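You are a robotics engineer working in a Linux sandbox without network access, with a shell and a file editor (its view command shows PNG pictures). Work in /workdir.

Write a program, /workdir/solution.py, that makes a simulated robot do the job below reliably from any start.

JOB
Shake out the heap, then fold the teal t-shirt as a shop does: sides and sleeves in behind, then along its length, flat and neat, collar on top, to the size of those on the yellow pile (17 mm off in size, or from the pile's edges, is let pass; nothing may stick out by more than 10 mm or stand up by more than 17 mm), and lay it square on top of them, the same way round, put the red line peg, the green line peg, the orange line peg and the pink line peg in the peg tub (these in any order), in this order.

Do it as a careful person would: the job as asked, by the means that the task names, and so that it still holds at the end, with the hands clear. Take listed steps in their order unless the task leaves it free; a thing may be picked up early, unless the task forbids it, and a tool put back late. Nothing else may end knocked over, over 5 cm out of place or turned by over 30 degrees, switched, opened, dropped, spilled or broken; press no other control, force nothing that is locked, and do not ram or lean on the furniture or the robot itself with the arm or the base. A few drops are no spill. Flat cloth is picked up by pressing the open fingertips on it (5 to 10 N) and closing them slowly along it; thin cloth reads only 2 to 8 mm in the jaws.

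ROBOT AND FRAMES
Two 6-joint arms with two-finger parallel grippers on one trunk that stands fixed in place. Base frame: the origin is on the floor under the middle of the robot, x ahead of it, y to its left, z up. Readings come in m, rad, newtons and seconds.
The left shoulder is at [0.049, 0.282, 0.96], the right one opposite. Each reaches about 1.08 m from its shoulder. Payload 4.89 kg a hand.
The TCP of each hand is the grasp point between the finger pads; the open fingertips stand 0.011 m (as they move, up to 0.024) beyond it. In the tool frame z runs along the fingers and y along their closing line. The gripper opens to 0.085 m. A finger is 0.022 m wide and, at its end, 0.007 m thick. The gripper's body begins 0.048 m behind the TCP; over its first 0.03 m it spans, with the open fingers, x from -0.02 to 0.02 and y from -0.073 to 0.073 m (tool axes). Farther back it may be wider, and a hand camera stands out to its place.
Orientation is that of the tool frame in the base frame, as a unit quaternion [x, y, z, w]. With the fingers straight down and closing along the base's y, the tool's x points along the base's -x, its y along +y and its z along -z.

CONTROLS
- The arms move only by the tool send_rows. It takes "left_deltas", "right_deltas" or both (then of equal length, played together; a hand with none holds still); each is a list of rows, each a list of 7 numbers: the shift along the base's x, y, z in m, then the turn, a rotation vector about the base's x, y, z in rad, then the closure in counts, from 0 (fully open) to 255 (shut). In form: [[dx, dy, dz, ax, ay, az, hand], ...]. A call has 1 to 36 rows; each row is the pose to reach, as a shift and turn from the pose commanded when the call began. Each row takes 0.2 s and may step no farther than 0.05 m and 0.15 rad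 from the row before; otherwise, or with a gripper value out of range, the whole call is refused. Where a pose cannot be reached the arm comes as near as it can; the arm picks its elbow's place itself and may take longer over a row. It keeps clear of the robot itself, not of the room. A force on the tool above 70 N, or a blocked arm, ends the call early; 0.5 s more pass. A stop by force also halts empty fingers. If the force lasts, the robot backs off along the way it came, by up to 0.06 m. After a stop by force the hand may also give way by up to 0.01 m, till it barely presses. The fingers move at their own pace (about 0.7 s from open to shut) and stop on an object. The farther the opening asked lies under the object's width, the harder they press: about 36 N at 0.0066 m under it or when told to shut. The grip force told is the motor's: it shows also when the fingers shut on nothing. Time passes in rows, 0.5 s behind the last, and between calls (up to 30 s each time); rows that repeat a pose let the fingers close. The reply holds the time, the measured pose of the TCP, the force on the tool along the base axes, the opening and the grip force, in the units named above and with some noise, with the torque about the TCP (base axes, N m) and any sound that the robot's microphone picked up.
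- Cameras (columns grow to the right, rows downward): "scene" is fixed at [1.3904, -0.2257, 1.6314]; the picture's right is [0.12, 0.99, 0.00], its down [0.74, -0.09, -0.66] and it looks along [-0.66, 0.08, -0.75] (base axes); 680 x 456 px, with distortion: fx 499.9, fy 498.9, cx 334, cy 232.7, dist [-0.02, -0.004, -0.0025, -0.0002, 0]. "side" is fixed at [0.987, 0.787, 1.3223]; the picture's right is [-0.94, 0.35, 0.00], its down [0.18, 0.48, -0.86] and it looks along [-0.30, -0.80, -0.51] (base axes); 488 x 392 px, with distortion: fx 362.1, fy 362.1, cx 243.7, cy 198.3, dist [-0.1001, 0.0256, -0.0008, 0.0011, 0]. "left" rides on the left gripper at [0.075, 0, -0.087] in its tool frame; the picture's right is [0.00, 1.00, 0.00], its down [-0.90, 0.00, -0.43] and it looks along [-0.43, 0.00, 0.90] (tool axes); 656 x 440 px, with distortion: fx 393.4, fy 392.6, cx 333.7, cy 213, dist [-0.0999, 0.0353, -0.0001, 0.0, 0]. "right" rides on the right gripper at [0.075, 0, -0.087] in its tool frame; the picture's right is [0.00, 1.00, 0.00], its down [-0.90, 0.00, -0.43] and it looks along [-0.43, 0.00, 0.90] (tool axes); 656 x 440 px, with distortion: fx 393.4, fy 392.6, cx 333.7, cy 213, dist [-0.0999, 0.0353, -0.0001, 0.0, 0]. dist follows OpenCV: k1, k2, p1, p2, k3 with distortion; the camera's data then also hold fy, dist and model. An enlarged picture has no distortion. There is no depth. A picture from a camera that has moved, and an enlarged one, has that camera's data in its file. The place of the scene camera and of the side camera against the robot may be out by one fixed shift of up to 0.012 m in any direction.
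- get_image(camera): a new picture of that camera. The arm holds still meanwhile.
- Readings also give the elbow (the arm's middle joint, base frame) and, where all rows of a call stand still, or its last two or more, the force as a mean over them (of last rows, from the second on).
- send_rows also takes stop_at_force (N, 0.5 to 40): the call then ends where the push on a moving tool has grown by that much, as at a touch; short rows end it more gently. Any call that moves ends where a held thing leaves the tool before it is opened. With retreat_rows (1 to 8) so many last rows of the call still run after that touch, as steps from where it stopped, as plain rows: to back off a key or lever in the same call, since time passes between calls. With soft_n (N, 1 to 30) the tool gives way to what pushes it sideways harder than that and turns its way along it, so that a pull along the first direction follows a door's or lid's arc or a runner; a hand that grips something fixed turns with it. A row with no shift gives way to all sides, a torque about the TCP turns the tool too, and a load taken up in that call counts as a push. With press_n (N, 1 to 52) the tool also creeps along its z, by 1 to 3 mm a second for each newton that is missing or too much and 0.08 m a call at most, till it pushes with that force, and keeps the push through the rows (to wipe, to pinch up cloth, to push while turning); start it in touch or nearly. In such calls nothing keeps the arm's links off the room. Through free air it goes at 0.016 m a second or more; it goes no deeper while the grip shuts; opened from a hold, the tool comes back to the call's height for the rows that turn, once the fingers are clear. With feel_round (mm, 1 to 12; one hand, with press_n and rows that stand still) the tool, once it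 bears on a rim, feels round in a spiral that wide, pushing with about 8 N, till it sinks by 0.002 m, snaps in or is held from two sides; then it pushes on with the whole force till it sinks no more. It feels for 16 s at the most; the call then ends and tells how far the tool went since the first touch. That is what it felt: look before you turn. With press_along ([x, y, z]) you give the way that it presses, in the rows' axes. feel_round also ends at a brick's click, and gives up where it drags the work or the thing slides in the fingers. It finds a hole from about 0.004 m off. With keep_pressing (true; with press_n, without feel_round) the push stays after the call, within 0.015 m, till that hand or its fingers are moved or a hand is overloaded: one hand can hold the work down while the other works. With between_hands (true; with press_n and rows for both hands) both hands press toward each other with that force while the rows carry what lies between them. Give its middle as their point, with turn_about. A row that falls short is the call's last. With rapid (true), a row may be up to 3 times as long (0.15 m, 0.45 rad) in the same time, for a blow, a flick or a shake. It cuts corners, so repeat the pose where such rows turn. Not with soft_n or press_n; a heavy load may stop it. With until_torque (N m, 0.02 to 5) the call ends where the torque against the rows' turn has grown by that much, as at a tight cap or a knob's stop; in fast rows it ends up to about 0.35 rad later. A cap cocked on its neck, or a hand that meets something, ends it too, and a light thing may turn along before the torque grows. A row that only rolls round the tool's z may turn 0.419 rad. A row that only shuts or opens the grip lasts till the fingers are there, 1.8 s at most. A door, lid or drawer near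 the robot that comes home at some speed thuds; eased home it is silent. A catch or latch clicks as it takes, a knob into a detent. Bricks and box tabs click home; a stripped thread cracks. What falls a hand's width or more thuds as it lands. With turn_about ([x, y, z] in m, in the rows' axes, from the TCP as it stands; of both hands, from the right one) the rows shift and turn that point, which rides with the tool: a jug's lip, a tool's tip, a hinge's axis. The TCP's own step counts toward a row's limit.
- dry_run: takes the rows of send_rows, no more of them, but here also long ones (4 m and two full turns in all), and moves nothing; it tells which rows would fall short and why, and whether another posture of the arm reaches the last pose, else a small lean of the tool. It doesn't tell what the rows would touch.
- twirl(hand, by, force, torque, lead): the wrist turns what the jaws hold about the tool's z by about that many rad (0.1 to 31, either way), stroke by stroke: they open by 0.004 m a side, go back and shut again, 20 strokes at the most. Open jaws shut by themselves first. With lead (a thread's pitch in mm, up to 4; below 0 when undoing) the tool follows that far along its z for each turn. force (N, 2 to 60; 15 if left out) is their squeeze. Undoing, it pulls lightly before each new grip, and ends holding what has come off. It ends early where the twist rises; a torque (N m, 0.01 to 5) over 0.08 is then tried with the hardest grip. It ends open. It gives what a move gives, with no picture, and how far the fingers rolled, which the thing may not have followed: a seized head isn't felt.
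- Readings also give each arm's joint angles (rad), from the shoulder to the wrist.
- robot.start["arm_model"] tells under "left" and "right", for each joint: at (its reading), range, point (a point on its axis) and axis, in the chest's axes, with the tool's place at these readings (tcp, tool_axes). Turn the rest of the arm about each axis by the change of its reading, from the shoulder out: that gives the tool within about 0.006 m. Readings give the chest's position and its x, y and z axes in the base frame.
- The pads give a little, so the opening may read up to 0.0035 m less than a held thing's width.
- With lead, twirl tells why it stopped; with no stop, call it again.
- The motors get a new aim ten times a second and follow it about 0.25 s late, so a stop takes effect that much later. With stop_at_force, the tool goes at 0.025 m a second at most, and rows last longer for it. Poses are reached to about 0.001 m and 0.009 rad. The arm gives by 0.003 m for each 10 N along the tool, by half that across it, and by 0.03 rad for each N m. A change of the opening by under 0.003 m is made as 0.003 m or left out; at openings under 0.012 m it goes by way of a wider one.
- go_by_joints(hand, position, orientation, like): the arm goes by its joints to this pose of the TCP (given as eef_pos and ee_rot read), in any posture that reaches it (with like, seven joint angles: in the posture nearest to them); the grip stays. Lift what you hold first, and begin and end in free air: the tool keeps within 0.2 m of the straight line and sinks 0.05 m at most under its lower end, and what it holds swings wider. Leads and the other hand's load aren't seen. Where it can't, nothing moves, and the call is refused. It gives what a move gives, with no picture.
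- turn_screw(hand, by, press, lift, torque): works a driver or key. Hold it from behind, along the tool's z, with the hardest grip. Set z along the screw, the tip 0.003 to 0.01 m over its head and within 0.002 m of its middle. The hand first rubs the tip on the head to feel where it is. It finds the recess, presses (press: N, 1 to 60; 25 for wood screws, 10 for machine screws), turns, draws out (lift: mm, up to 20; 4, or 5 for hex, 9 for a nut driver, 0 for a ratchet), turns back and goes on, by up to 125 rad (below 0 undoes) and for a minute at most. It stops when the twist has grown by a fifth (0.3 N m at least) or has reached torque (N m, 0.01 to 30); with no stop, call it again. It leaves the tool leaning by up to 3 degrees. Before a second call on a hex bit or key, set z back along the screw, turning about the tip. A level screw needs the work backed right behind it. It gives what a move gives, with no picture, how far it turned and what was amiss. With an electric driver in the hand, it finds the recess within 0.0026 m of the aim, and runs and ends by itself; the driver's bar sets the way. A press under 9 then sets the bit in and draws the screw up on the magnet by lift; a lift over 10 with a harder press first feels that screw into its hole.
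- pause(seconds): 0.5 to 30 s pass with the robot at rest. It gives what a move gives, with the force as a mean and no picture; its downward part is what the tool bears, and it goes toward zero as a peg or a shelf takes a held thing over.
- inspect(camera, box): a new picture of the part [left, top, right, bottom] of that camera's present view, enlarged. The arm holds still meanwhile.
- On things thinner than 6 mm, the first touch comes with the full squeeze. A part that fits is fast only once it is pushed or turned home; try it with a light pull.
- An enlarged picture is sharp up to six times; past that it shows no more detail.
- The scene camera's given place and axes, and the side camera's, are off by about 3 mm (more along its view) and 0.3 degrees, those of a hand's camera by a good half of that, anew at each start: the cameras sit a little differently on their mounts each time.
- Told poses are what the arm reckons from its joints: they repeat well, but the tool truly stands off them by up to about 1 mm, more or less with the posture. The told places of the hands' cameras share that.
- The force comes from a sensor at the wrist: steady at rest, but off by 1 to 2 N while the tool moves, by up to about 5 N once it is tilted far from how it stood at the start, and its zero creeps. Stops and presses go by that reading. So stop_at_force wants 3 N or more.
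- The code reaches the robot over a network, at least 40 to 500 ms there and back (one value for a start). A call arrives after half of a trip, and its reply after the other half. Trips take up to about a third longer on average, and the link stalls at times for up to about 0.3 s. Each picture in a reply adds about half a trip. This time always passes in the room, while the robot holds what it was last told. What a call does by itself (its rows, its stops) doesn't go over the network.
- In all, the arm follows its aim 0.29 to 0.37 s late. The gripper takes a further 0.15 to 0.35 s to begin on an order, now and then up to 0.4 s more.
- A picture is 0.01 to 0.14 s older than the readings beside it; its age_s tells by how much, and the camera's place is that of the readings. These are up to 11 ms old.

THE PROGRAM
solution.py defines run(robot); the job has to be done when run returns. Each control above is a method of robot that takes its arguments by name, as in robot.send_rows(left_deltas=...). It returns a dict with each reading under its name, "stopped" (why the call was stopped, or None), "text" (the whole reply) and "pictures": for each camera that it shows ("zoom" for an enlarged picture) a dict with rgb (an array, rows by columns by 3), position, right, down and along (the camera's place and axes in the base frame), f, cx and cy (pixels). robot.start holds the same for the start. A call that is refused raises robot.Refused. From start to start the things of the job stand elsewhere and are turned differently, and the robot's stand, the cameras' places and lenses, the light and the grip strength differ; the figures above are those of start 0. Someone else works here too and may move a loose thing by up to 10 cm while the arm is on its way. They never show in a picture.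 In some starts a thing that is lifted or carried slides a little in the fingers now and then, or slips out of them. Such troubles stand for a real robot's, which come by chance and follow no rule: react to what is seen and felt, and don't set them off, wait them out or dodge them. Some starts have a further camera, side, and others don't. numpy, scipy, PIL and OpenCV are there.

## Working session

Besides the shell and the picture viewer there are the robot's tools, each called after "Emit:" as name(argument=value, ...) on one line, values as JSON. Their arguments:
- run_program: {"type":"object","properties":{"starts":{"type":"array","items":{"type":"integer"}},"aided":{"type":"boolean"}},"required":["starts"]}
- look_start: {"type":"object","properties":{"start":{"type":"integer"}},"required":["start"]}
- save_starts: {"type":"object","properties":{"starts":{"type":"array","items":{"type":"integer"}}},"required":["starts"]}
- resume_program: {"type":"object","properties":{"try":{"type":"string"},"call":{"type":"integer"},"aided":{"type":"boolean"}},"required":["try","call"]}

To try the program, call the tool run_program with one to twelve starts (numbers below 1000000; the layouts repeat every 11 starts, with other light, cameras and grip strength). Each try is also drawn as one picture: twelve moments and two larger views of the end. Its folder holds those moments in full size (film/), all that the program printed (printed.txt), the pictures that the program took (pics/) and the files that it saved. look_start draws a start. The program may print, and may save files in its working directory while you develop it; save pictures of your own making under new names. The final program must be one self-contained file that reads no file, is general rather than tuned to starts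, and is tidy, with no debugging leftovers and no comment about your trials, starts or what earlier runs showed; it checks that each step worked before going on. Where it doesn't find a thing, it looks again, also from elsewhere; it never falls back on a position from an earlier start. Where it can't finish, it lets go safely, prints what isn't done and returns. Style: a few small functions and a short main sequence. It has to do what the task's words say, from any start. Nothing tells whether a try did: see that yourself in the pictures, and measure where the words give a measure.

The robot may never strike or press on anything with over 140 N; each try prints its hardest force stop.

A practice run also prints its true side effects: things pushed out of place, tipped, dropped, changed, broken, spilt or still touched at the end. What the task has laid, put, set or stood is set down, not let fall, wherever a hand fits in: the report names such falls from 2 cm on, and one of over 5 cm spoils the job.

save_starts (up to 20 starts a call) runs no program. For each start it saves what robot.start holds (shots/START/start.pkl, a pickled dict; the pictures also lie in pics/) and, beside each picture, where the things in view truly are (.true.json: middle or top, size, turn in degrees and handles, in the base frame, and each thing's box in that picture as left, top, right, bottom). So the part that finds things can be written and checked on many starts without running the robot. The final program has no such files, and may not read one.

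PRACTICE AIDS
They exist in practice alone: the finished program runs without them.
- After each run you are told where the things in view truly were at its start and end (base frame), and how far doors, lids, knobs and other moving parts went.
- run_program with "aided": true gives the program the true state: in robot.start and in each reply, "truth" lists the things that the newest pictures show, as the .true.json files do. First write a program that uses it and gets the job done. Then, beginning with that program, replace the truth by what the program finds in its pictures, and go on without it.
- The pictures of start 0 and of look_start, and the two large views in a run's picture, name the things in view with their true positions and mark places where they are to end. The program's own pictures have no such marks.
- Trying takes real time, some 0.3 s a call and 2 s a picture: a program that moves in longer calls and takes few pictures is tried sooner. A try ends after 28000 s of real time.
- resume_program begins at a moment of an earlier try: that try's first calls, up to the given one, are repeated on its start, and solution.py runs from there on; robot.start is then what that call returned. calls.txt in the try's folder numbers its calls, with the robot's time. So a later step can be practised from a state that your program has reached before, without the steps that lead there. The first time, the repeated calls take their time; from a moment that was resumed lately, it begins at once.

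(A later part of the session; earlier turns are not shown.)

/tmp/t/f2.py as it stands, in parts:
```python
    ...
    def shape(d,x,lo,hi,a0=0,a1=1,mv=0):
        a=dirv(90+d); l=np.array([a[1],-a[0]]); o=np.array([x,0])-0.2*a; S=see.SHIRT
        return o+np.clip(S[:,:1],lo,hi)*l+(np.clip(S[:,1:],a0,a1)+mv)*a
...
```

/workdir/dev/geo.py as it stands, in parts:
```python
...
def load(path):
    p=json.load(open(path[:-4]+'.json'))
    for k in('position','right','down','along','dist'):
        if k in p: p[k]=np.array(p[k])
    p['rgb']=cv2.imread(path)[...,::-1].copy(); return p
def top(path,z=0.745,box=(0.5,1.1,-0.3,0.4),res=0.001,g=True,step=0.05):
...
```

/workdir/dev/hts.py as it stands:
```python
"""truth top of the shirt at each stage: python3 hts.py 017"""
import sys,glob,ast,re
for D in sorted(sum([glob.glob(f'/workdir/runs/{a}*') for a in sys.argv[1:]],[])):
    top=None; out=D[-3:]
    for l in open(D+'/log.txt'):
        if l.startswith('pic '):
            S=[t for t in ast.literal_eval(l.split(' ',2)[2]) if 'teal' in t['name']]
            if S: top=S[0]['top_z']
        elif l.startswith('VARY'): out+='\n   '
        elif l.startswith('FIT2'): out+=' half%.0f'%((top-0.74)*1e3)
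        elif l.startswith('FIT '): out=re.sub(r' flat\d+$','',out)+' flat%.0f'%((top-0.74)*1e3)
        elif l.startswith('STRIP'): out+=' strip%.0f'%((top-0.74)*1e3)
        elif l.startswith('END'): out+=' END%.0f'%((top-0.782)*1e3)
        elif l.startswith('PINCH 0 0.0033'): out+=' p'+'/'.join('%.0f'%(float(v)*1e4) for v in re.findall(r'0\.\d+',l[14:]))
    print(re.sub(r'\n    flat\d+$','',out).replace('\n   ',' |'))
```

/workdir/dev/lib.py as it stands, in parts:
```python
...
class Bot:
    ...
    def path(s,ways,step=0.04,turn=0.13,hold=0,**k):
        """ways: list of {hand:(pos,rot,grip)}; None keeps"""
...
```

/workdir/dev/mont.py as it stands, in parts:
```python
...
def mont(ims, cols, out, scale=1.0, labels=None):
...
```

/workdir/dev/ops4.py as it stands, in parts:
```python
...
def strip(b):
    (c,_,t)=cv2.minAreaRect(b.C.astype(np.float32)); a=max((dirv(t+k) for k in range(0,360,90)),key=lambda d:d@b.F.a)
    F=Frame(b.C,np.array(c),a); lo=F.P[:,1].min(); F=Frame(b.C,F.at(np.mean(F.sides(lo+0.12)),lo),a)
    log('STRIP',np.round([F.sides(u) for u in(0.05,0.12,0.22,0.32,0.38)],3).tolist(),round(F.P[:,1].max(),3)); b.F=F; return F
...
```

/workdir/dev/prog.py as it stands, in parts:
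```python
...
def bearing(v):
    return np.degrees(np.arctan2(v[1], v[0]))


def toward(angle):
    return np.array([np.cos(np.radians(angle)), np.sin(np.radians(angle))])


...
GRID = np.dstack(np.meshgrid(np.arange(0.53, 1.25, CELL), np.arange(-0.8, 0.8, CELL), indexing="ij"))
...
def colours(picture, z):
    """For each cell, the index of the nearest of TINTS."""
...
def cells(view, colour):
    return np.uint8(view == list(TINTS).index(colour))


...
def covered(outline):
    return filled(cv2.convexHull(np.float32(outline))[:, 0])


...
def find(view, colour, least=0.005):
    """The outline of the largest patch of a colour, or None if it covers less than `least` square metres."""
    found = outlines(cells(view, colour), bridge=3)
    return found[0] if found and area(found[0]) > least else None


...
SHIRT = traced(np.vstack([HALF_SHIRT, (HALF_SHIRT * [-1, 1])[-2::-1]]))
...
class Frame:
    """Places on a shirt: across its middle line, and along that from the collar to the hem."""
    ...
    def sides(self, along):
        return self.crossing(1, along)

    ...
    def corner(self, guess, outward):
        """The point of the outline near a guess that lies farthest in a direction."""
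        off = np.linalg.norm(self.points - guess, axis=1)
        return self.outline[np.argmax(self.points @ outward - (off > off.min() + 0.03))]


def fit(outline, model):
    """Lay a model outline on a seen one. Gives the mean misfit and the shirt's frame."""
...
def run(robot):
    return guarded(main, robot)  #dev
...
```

```bash
cd /workdir; cat > /tmp/t/v10.py <<'E'
import sys,glob; sys.path.insert(0,'/workdir/dev')
from geo import *; from mont import *
A=[];L=[]
for n in (413,424,490,501,457,479):
    D=f'/workdir/runs/010_start{n}'; ls=[f for f in sorted(glob.glob(D+'/pics/*left.png')) if '/000_' not in f]; v=(n//11-36)%12
    row=[]
    for f in ls[1:5]:
        k=int(f.split('/')[-1][:3]); g=f[:-12]+f'{k+1:03d}_right.png'
        if not glob.glob(g): continue
        box=(0.52,1.06,-0.28,0.28); im=top(f,res=0.0024,box=box,g=False); r=top(g,res=0.0024,box=box,g=False); w=im.shape[1]//2; im[:,w:]=r[:,w:]; row.append(im)
    for s in sorted(glob.glob(D+'/pics/*scene.png'))[-3:-1]:
        row.append(cv2.resize(cv2.imread(s)[0:330,100:440],(232,225)))
    row.append(top(sorted(glob.glob(D+'/pics/*right.png'))[-1],0.795,(0.55,0.87,-0.58,-0.26),0.0014,False))
    row=row+[np.zeros((5,5,3),np.uint8)]*(7-len(row)); A+=row[:7]; L+=[f'{n} v{v}']+['']*6
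mont(A,7,'/workdir/v/a.png',1,L)
E
rm v/a.png; python3 /tmp/t/v10.py
```

```text
(no output)
```

View /workdir/v/a.png

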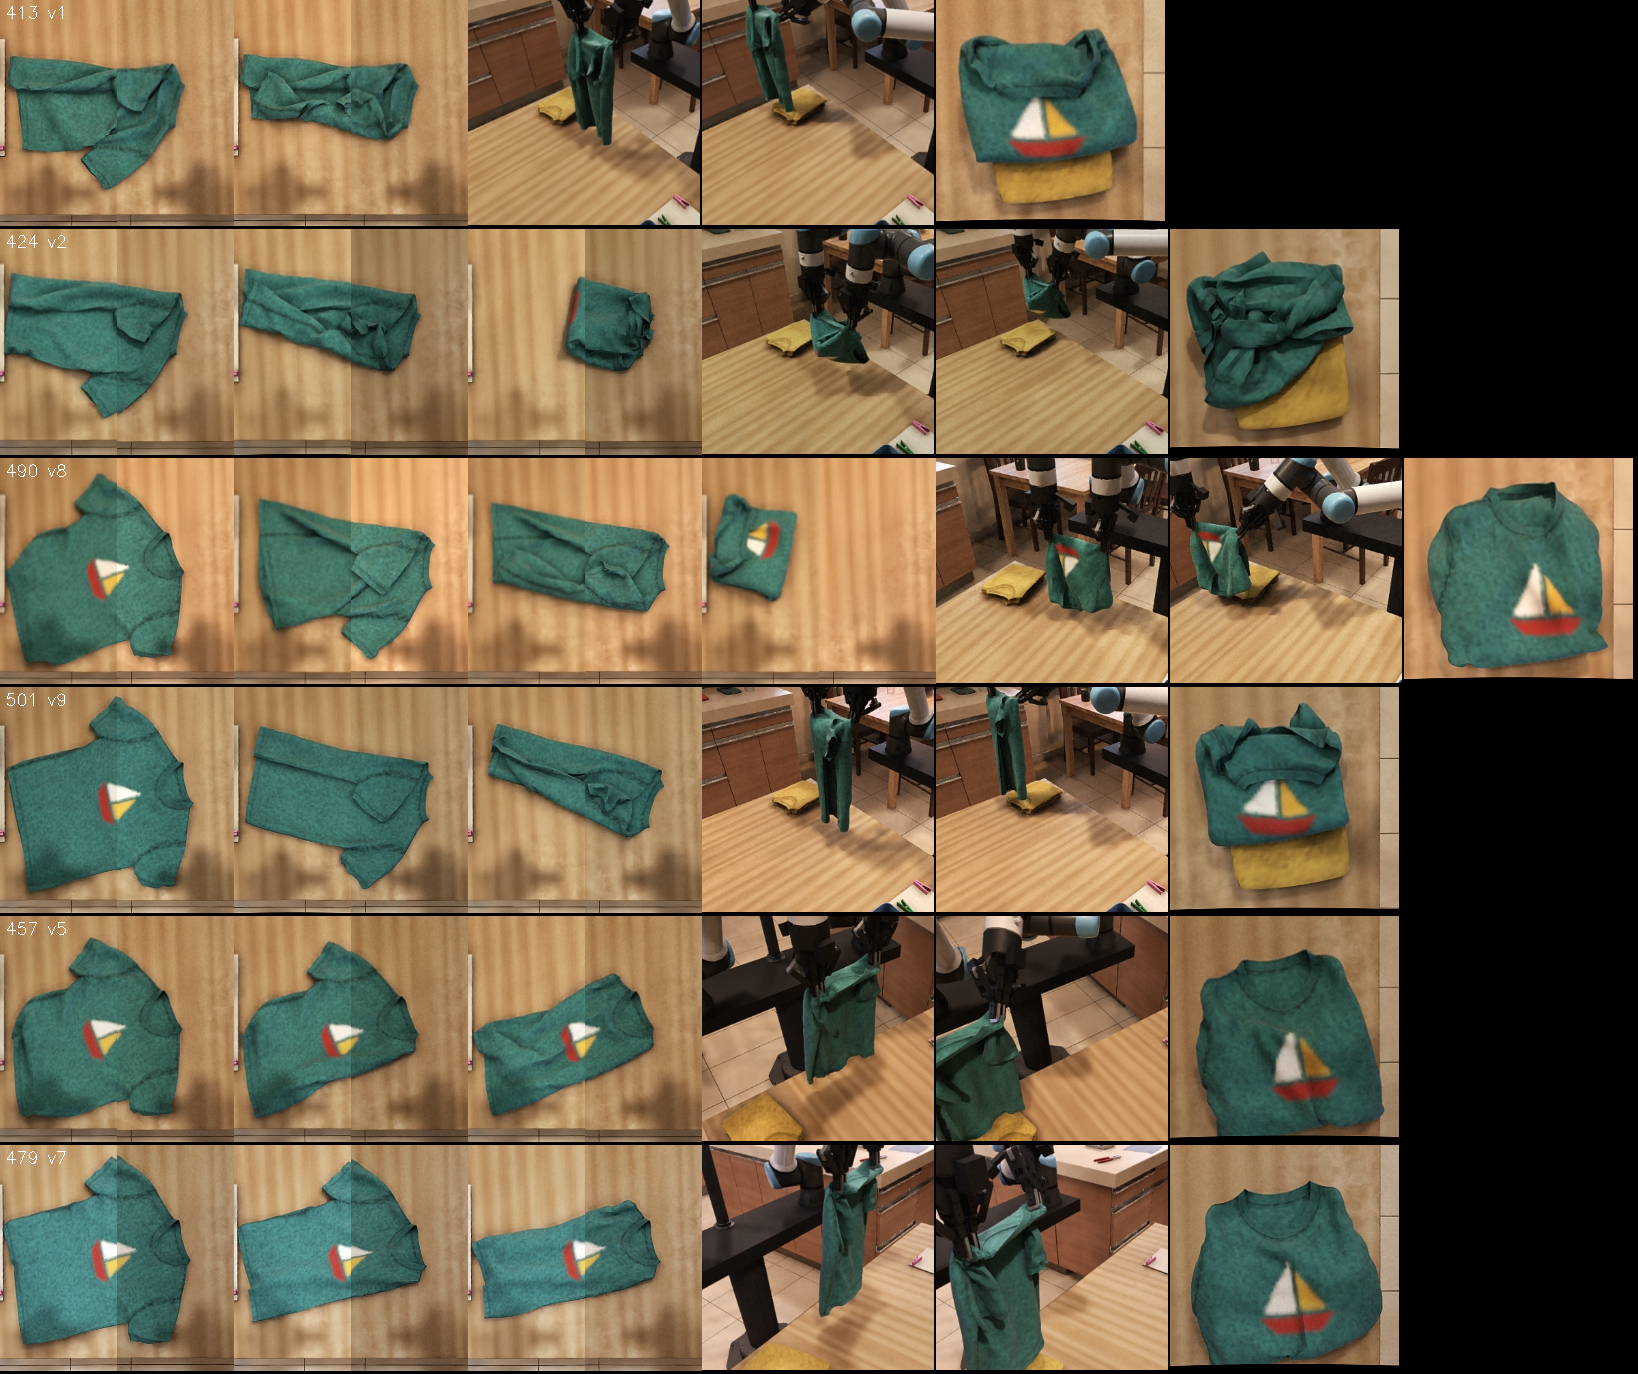

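```bash
cd /workdir; cat > dev/surv.py <<'E'
"""survey pictures that go with log lines, true corners marked: python3 surv.py TAG index cols run..."""
import sys,glob,ast,os; sys.path.insert(0,'/workdir/dev')
from geo import *; from mont import *
def at(D,tag,idx,truth=False):
    T=open(D+'/log.txt').read().splitlines(); e=[i for i,l in enumerate(T) if l.startswith(tag+' ')]; out=[]
    for i in (e if idx=='all' else [e[int(j)] for j in idx.split(',') if int(j)<len(e)]):
        k=[sum(l.startswith('pic '+c) for l in T[:i]) for c in('left','right')]
        out.append([load(sorted(glob.glob(D+f'/pics/*{c}.png'))[j]) for c,j in zip(('left','right'),k)])
        if truth: out[-1].append([t for t in ast.literal_eval([l for l in T[:i] if l.startswith('pic ')][-1].split(' ',2)[2]) if 'teal' in t['name']])
    return out
def fused(l,r,S,res=0.002):
    mid=(l['position'][1]+r['position'][1])/2
    im=np.hstack([top(l,0.746,(0.54,1.13,mid,mid+0.3),res,False),top(r,0.746,(0.54,1.13,mid-0.3,mid),res,False)])
    im=np.uint8(255*(im/255.)**0.8)
    for j,p in enumerate(S[0]['own_corners'] if S else []): cv2.circle(im,(int((mid+0.3-p[1])/res),int((1.13-p[0])/res)),3,(255,0,255) if j<2 else (0,255,255),-1)
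    return im
if __name__=='__main__':
    A=[];L=[]
    for D in sorted(sum([glob.glob(f'/workdir/runs/{a}') for a in sys.argv[4:]],[])):
        for tag,idx in zip(sys.argv[1].split('+'),sys.argv[2].split('+')):
            for j,(l,r,S) in enumerate(at(D,tag,idx,True)):
                A.append(fused(l,r,S,float(os.environ.get('RES',0.002)))); L.append(D.split('start')[-1]+'.'+str(j))
    mont(A,int(sys.argv[3]),'/workdir/v/a.png',1,L)
E
rm v/a.png; RES=0.0025 python3 dev/surv.py FIT+FIT2+STRIP 1,2+0+0 8 '017_start70[4589]' '017_start71[0-5]'
```

```text
(no output)
```

View /workdir/v/a.png

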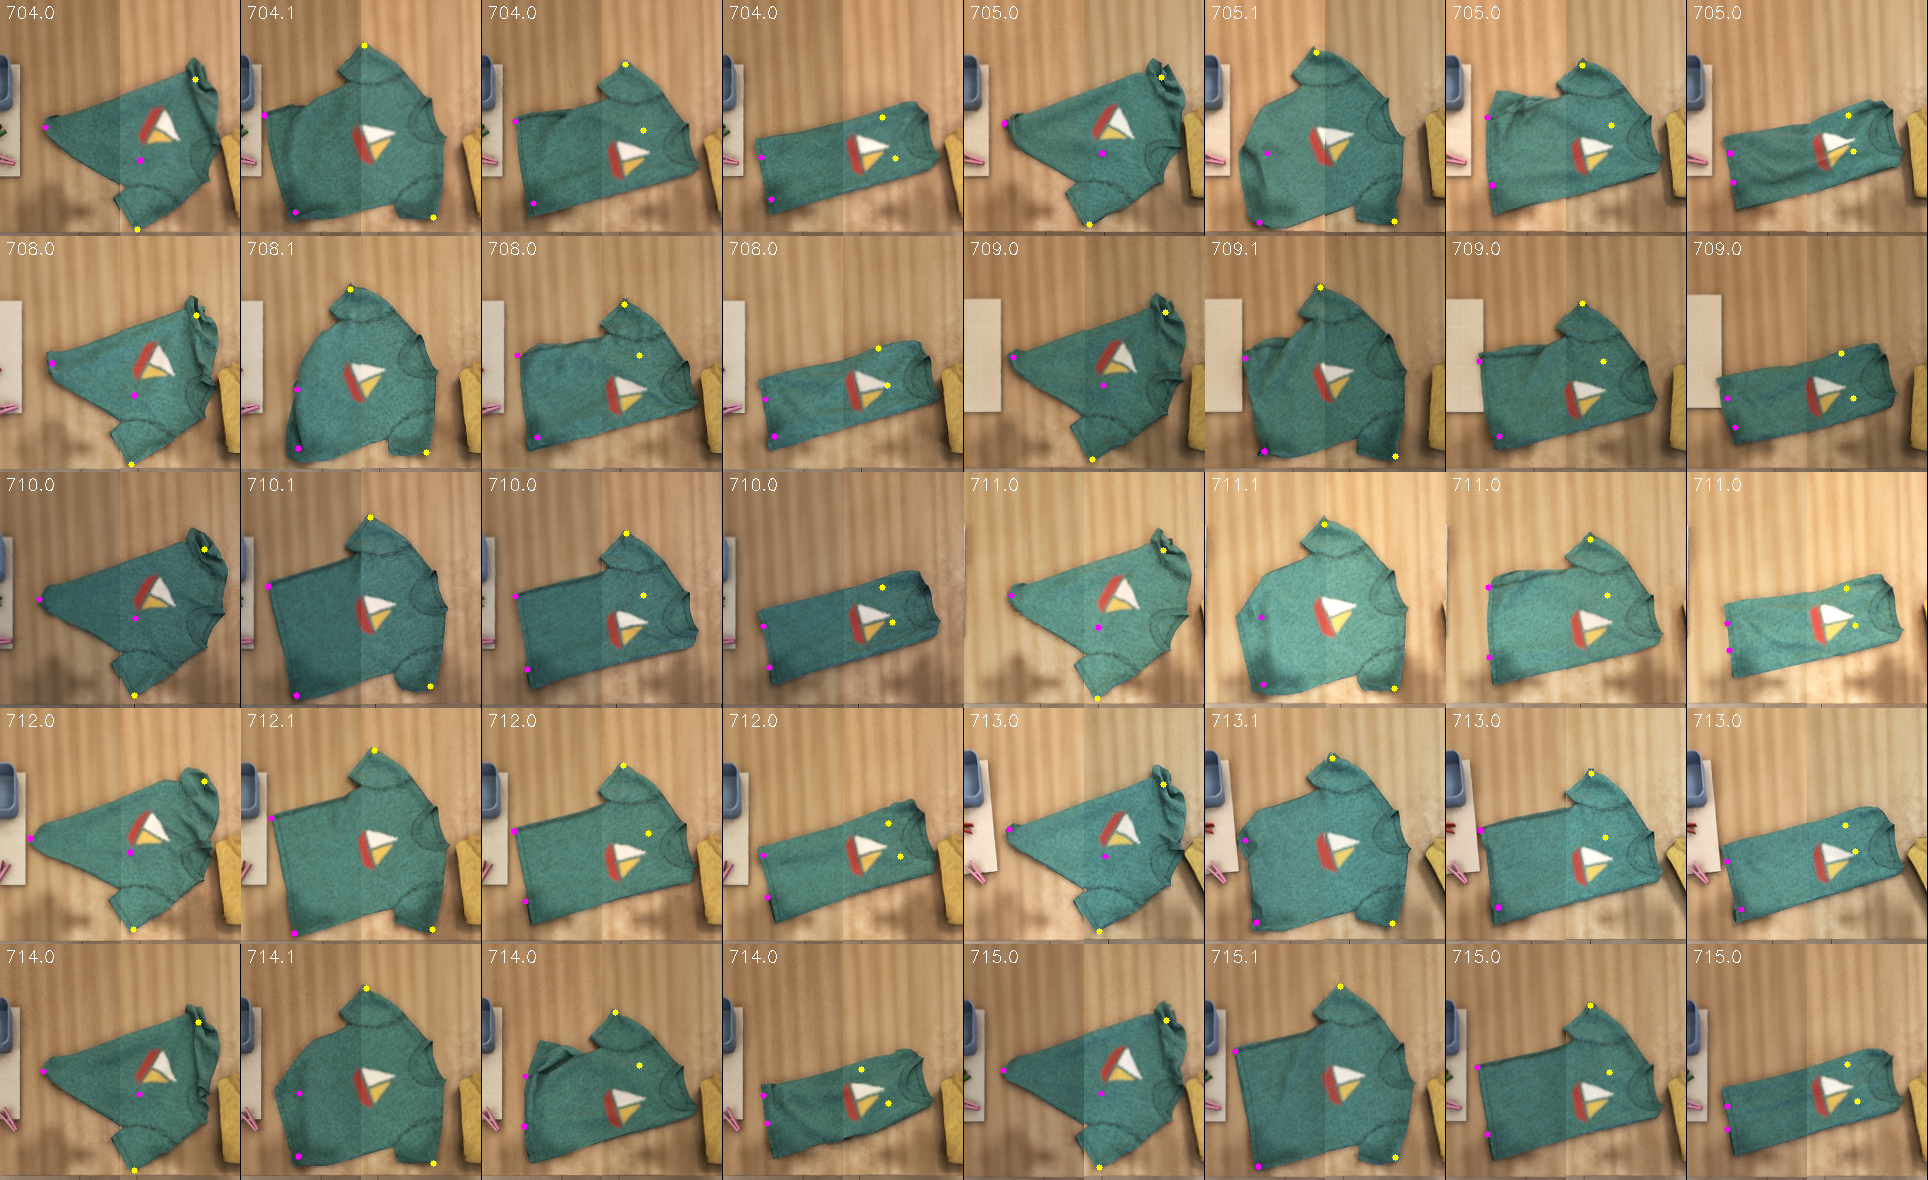

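```bash
cd /workdir; rm v/a.png; RES=0.003 python3 dev/surv.py FIT 3,4,5,6,7,8,9,10,11,12 10 '017_start70[46]' '017_start71[234]'; grep -hE '^(TIP|ROPE|PINCH 0 0.002 )' runs/017_start704/log.txt | tail -40 | tr '\n' ' ' | sed 's/PINCH 0 0.002/P/g' | cut -c1-1500
```

```text
P [0.0043] ROPE [0.738 0.04 ] [0.73787534 0.0269806 ] P [0.0032] TIP [0.80330108 0.10117415] -97.38407613370084 0 P [0.0043] ROPE [0.788 0.034] [0.78704461 0.0210151 ] P [0.0043] TIP [0.80825662 0.09100157] -89.29982791453052 0 P [0.0065] ROPE [0.764 0.02 ] [0.76395279 0.00698009] P [0.0035] TIP [0.8146901  0.08553044] -77.09483144977334 0 P [0.0059] ROPE [0.726 0.014] [0.72551739 0.00098895] P [0.0049] TIP [0.80852363 0.07237594] -110.85582302104324 0 P [0.0065] ROPE [0.772 0.01 ] [ 0.77093963 -0.00297675] P [0.0027] TIP [0.80823173 0.08507458] -94.83022594839119 0 P [0.0032] ROPE [0.758 0.036] [0.75310842 0.02393381] P [0.0035] TIP [0.80795429 0.09109113] -84.66025691338866 0 P [0.0076] ROPE [0.724 0.038] [0.72337057 0.02499522] P [0.0043] TIP [0.80994425 0.09100007] -90.15211233159084 0 P [0.0035] ROPE [0.822 0.05 ] [0.81710167 0.03793655] P [0.0035] TIP [ 0.65609531 -0.28127843] 73.87042659591783 1 P [0.0043] ROPE [0.82  0.074] [0.82189754 0.06111902] P [0.0041] TIP [0.81302795 0.09903962] -64.53864179476071 0 P [0.0076] ROPE [0.774 0.058] [0.77035607 0.04550031] P [0.0065] P [0.0049, 0.0051] 
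```

View /workdir/v/a.png

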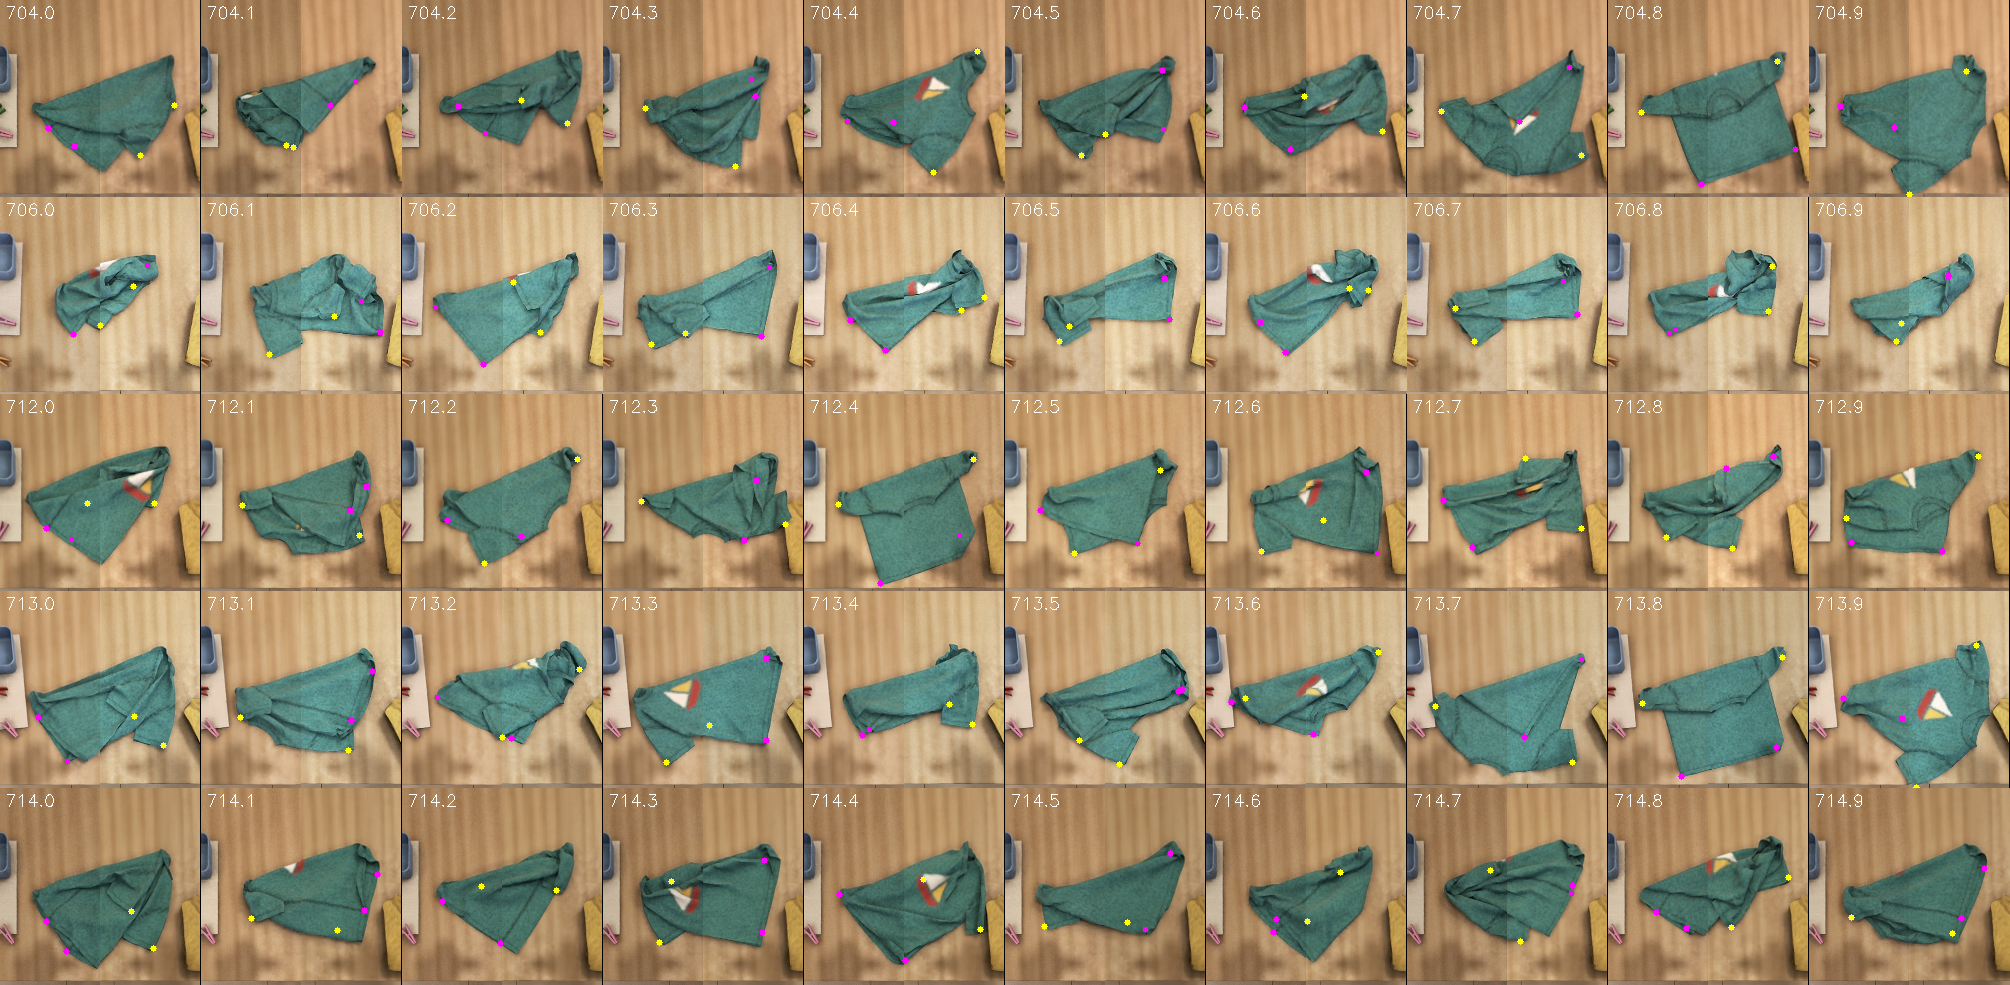

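```bash
cd /workdir
for d in runs/013* runs/017*; do echo ${d: -3} $(grep -E '^PINCH [0-9] 0.002 ' $d/log.txt | head -3 | sed 's/PINCH//; s/0.002 //; s/0\.00//g') $(grep -m1 ROPE $d/log.txt); done; cat /tmp/t/r0.py | head -30; cat dev/lib.py | head -30
```

```text
683 0 [69] 0 [43] 0 [69, 41] ROPE [0.806 0.274] [0.80555289 0.26100769]
684 0 [63] 0 [38] 0 [63, 35] ROPE [0.77 0.162] [0.76903554 0.14903583]
685 0 [64] 0 [53] 0 [48, 48] ROPE [0.828 0.196] [0.82160079 0.18468408]
686 0 [67] 0 [32] 0 [56, 43] ROPE [0.808 0.274] [0.80349051 0.2618072 ]
687 0 [63] 0 [59] 0 [53, 46] ROPE [0.812 0.274] [0.81157467 0.26100696]
688 0 [72] 0 [48] ROPE [0.818 0.118] [0.81191218 0.10651355]
689 0 [68] 0 [34] 0 [34, 3] ROPE [0.82 0.134] [0.81354977 0.12271308]
690 0 [64] 0 [35] 0 [38, 38] ROPE [0.83 0.108] [0.82225051 0.09756231]
691 0 [72] 0 [32] 0 [4, 36] ROPE [0.83 0.18] [0.8230617 0.16900636]
692 0 [4] 0 [33] 0 [43, 4] ROPE [0.822 0.048] [0.81645928 0.03623988]
699 0 [43] 0 [41] 0 [55, 35] ROPE [0.82 0.124] [0.81474259 0.11211052]
700 0 [65] 0 [4] 0 [4, 4] ROPE [0.828 0.13 ] [0.82172978 0.1186121 ]
704 0 [67] 0 [35] 0 [41, 43] ROPE [0.796 0.048] [0.79074024 0.0360897 ]
705 0 [45] 0 [39] 0 [39, 45] ROPE [0.818 0.252] [0.81521868 0.23928054]
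706 0 [71] 0 [4] 0 [53, 48] ROPE [0.814 0.192] [0.80818747 0.18034947]
707 0 [68] 0 [4] 0 [36, 43] ROPE [0.804 0.198] [0.79809628 0.18639541]
708 0 [68] 0 [44] 0 [48, 44] ROPE [0.812 0.236] [0.80658739 0.22415838]
709 0 [67] 0 [48] 0 [43, 43] ROPE [0.816 0.272] [0.81232694 0.25950884]
710 0 [56] 0 [36] 0 [4, 36] ROPE [0.81 0.13] [0.80348576 0.1187268 ]
711 0 [59] 0 [33] 0 [48, 4] ROPE [0.822 0.11 ] [0.81540887 0.09877158]
712 0 [7] 0 [32] 0 [35, 35] ROPE [0.83 0.114] [0.82457743 0.10216293]
713 0 [63] 0 [36] 0 [36, 36] ROPE [0.818 0.176] [0.81280579 0.16406097]
714 0 [64] 0 [36] 0 [44, 4] ROPE [0.832 0.036] [0.82498207 0.02503328]
715 0 [69] 0 [36] 0 [27, 36] ROPE [0.808 0.054] [0.80306648 0.0419509 ]
import sys; sys.path.insert(0,'/workdir/dev')
from prog import *; from ends import PILES; import prog
prog.logplan=lambda *a:None
def test(pile,collar,span=0.07,inward=33,lay=((0.115,0.215,20),(0.1,0.195,25),(0.005,0.125,35),(-0.066,0.05,45),(-0.089,0.015,45))):
    W=[pair(pile+on*toward(collar),PILE_TOP+z,span,collar,lean=l,inward=inward) for on,z,l in lay]
    now={h:np.r_[W[0][h][:3],collar+90,0,0,0] for h in SIDE}; P=plan(W,now)
    return [round(arm('left',p['left'])[1][0]*1e3) for p in P],[tuple(int(v) for v in p['left'][4:6]) for p in P],[round(gaps(*[arm(h,p[h])[0] for h in SIDE])[0,0]*1e3) for p in P]
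for k,(x,y,a) in PILES.items(): print(k,*test(np.array([x,y]),a))
for d in((0,0.04),(-0.02,0.04),(0,0.07),(0,0.1),(-0.02,0.1)): print(d,*test(np.array([.718,-.517])+d,-5))
print()
for d,a in(((0.01,0.12),-5),((0.012,0.135),-5),((0.013,0.15),-5),((-0.01,0.09),10),((-0.01,0.06),15),((-0.015,0.04),20),((-0.02,0.115),-5)): print(d,a,*test(np.array([.718,-.517])+d,a))
import time, os, pickle, numpy as np, cv2
from scipy.spatial.transform import Rotation as Rot, Slerp
DOWN=Rot.from_quat([0,1,0,0])
def ori(yaw=0,tilt=0,toward=0):
    """fingers down, turned by yaw (deg) about z, then leaned so the fingers point 'toward' (deg) by tilt"""
    a=np.radians(toward)
    return Rot.from_rotvec(np.radians(tilt)*np.array([np.sin(a),-np.cos(a),0]))*Rot.from_euler('z',yaw,degrees=True)*DOWN
_f=None
def log(*a):
    global _f
    if _f is None: _f=open('log.txt','a')
    print(*a,file=_f,flush=True)
SIDE={'left':1,'right':-1}
def stretch(h,p,R):
    '''shoulder to wrist distance for this pose'''
    z=R.as_matrix()[:,2]; W=np.array(p,float)-0.2417*z-[0.06,0.42*SIDE[h],0.96]
    r=np.hypot(*W[:2]); a=np.arctan2(W[1],W[0])+SIDE[h]*np.arcsin(0.128/r)
    e=np.array([np.cos(a),np.sin(a),0]); n=np.array([-np.sin(a),np.cos(a),0])
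    u=np.cross(z,n); u/=np.linalg.norm(u)
    J=W-0.0997*u
    return np.hypot(J@e,J[2])
def lean(h,p,yaw=0,toward=None,lim=0.80,least=0):
    if toward is None: toward=np.degrees(np.arctan2(p[1]-0.42*SIDE[h],p[0]-0.06))
    for t in range(least,91,2):
        R=ori(yaw,t,toward)
        if stretch(h,p,R)<lim: return R
    log('UNREACHABLE',h,p)
    return min((ori(yaw,t,toward) for t in range(0,91,2)),key=lambda R:stretch(h,p,R))
def startno(): return int(os.getcwd().split('start')[-1].split('_')[0])
class Bot:
```

```bash
cd /workdir; cat > /tmp/t/f3.py <<'E'
import sys,glob,re,ast; sys.path.insert(0,'/workdir/dev')
from geo import *; from surv import at
import prog as P
from prog import *
def view(l,r):
    mid=(l['position'][1]+r['position'][1])/2; return np.where(GRID[...,1]>mid,colours(l,0.746),colours(r,0.746))
FAR=SHIRT[(SHIRT[:,0]>-0.06)]
for D in sorted(glob.glob('/workdir/runs/017*')+glob.glob('/workdir/runs/013*')):
    T=open(D+'/log.txt').read().splitlines()
    V=[ast.literal_eval(l[5:]) for l in T if l.startswith('VARY')]
    for j,((l,r,S),(l2,r2,S2)) in enumerate(zip(at(D,'FIT2','all',True),at(D,'STRIP','all',True))):
        f=np.array(V[j].get('f',(0.075,0.08))); v=view(l,r); o=find(v,'teal')
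        near=f[0]+0.008+(f[1]-f[0])*(SHIRT[:,1]-0.05)/0.35
        m0,F0=fit(o,np.c_[np.maximum(SHIRT[:,0],-near),SHIRT[:,1]])
        m,F=fit(o,FAR); red=GRID[(covered(o)&cells(v,'red'))>0].mean(0)
        v2=view(l2,r2); o2=find(v2,'teal'); red2=GRID[(covered(o2)&cells(v2,'red'))>0].mean(0); c,ax,_=box(o2); a=toward(ax%180); G=Frame(o2,red2-a*((red-F.origin)@F.along),a)
        mm=lambda x:np.round(np.array(x)*1e3).astype(int).tolist()
        print(D[-3:],mm(f),'old',mm(m0),'red',mm((red-F0.origin)@F0.across),'n',mm([F0.sides(u)[0] for u in(0.12,0.36)]),'| new',mm(m),'red',mm([(red-F.origin)@F.across,(red-F.origin)@F.along]),'daz %.1f'%(bearing(F.along)-bearing(F0.along)),'n',mm([F.sides(u)[0] for u in(0.06,0.12,0.22,0.36)]),'| strip',mm([G.sides(u) for u in(0.1,0.22,0.36)]))
E
python3 /tmp/t/f3.py
```

```text
Traceback (most recent call last):
  File "/tmp/t/f3.py", line 12, in <module>
    f=np.array(V[j].get('f',(0.075,0.08))); v=view(l,r); o=find(v,'teal')
               ~^^^
IndexError: list index out of range
```

```bash
cd /workdir; grep -h VARY runs/013*/log.txt | head -3; sed -i "s/f=np.array(V\[j\].get/f=np.array((V or [{}])[j].get/" /tmp/t/f3.py; python3 /tmp/t/f3.py
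```

```text
684 [75, 80] old 4 red -6 n [-82, -87] | new 3 red [0, 194] daz -0.5 n [-76, -75, -75, -83] | strip [[-72, 94], [-72, 76], [-71, 94]]
685 [75, 80] old 6 red -5 n [-79, -87] | new 4 red [3, 194] daz 0.4 n [-76, -71, -66, -77] | strip [[-74, 94], [-73, 93], [-74, 105]]
686 [75, 80] old 5 red -9 n [-82, -88] | new 4 red [-1, 198] daz -1.3 n [-72, -72, -74, -83] | strip [[-72, 109], [-74, 107], [-73, 107]]
687 [75, 80] old 4 red -2 n [-83, -88] | new 5 red [5, 199] daz 1.1 n [-81, -79, -75, -78] | strip [[-73, 88], [-80, 77], [-85, 84]]
689 [75, 80] old 5 red -7 n [-81, -86] | new 4 red [1, 195] daz 0.7 n [-78, -73, -69, -75] | strip [[-74, 83], [-77, 72], [-83, 81]]
690 [75, 80] old 4 red -2 n [-82, -87] | new 4 red [1, 198] daz 0.2 n [-82, -79, -77, -83] | strip [[-79, 80], [-82, 71], [-92, 77]]
691 [75, 80] old 7 red -12 n [-84, -88] | new 9 red [-6, 200] daz 0.9 n [-79, -78, -77, -78] | strip [[-67, 101], [-79, 89], [-81, 106]]
692 [75, 80] old 4 red -12 n [-84, -84] | new 3 red [-5, 199] daz 0.6 n [-78, -78, -79, -76] | strip [[-70, 93], [-76, 88], [-77, 91]]
699 [75, 80] old 5 red -5 n [-84, -87] | new 5 red [0, 200] daz 2.5 n [-87, -83, -77, -75] | strip [[-71, 85], [-78, 75], [-79, 91]]
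700 [75, 80] old 6 red -7 n [-81, -84] | new 4 red [3, 199] daz 1.3 n [-77, -73, -67, -71] | strip [[-67, 99], [-71, 82], [-74, 97]]
704 [83, 86] old 5 red -13 n [-91, -96] | new 5 red [-7, 190] daz -2.6 n [-77, -82, -87, -98] | strip [[-80, 96], [-83, 90], [-89, 96]]
705 [83, 86] old 6 red -7 n [-93, -94] | new 9 red [-11, 193] daz -0.1 n [-96, -97, -101, -98] | strip [[-82, 93], [-90, 80], [-88, 95]]
706 [88, 88] old 5 red -5 n [-96, -96] | new 4 red [1, 200] daz 2.4 n [-99, -93, -85, -83] | strip [[-90, 98], [-90, 88], [-96, 94]]
707 [88, 88] old 4 red -8 n [-94, -94] | new 3 red [-1, 194] daz -0.9 n [-85, -86, -87, -90] | strip [[-86, 99], [-87, 95], [-87, 100]]
707 [78, 80] old 3 red -15 n [-86, -90] | new 4 red [-14, 191] daz -0.8 n [-84, -85, -87, -92] | strip [[-76, 90], [-78, 90], [-80, 93]]
708 [78, 80] old 5 red -8 n [-85, -88] | new 5 red [-4, 197] daz -2.4 n [-75, -76, -82, -90] | strip [[-79, 93], [-80, 84], [-86, 93]]
708 [78, 80] old 6 red -5 n [-86, -87] | new 7 red [3, 203] daz 2.2 n [-85, -82, -75, -72] | strip [[-67, 99], [-74, 78], [-81, 102]]
709 [78, 80] old 4 red -14 n [-85, -91] | new 5 red [-9, 201] daz -0.4 n [-79, -80, -84, -88] | strip [[-69, 103], [-75, 93], [-70, 104]]
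710 [83, 86] old 5 red -6 n [-90, -90] | new 4 red [0, 199] daz -0.4 n [-84, -83, -82, -85] | strip [[-82, 98], [-80, 97], [-79, 104]]
710 [83, 86] old 5 red -17 n [-90, -96] | new 5 red [-9, 196] daz 0.5 n [-84, -82, -80, -85] | strip [[-70, 108], [-73, 97], [-75, 107]]
711 [83, 86] old 5 red -10 n [-91, -95] | new 6 red [-10, 195] daz -5.0 n [-77, -84, -96, -110] | strip [[-82, 92], [-85, 86], [-90, 97]]
711 [88, 88] old 5 red -23 n [-94, -95] | new 4 red [-15, 194] daz -1.1 n [-85, -84, -86, -90] | strip [[-73, 109], [-74, 108], [-77, 111]]
712 [88, 88] old 4 red -3 n [-94, -96] | new 4 red [1, 200] daz -0.3 n [-91, -89, -87, -93] | strip [[-92, 95], [-88, 87], [-94, 94]]
713 [88, 88] old 5 red -13 n [-94, -97] | new 3 red [-3, 197] daz -3.3 n [-76, -80, -85, -97] | strip [[-77, 112], [-79, 110], [-85, 113]]
714 [78, 80] old 7 red -17 n [-86, -91] | new 10 red [-5, 199] daz 2.4 n [-80, -77, -71, -72] | strip [[-74, 96], [-81, 90], [-84, 92]]
715 [78, 80] old 5 red -6 n [-84, -89] | new 5 red [-2, 195] daz -1.1 n [-79, -77, -78, -87] | strip [[-80, 85], [-80, 79], [-84, 83]]
715 [83, 86] old 5 red -7 n [-89, -95] | new 5 red [-1, 195] daz -2.0 n [-80, -80, -82, -95] | strip [[-87, 92], [-84, 88], [-90, 90]]
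```

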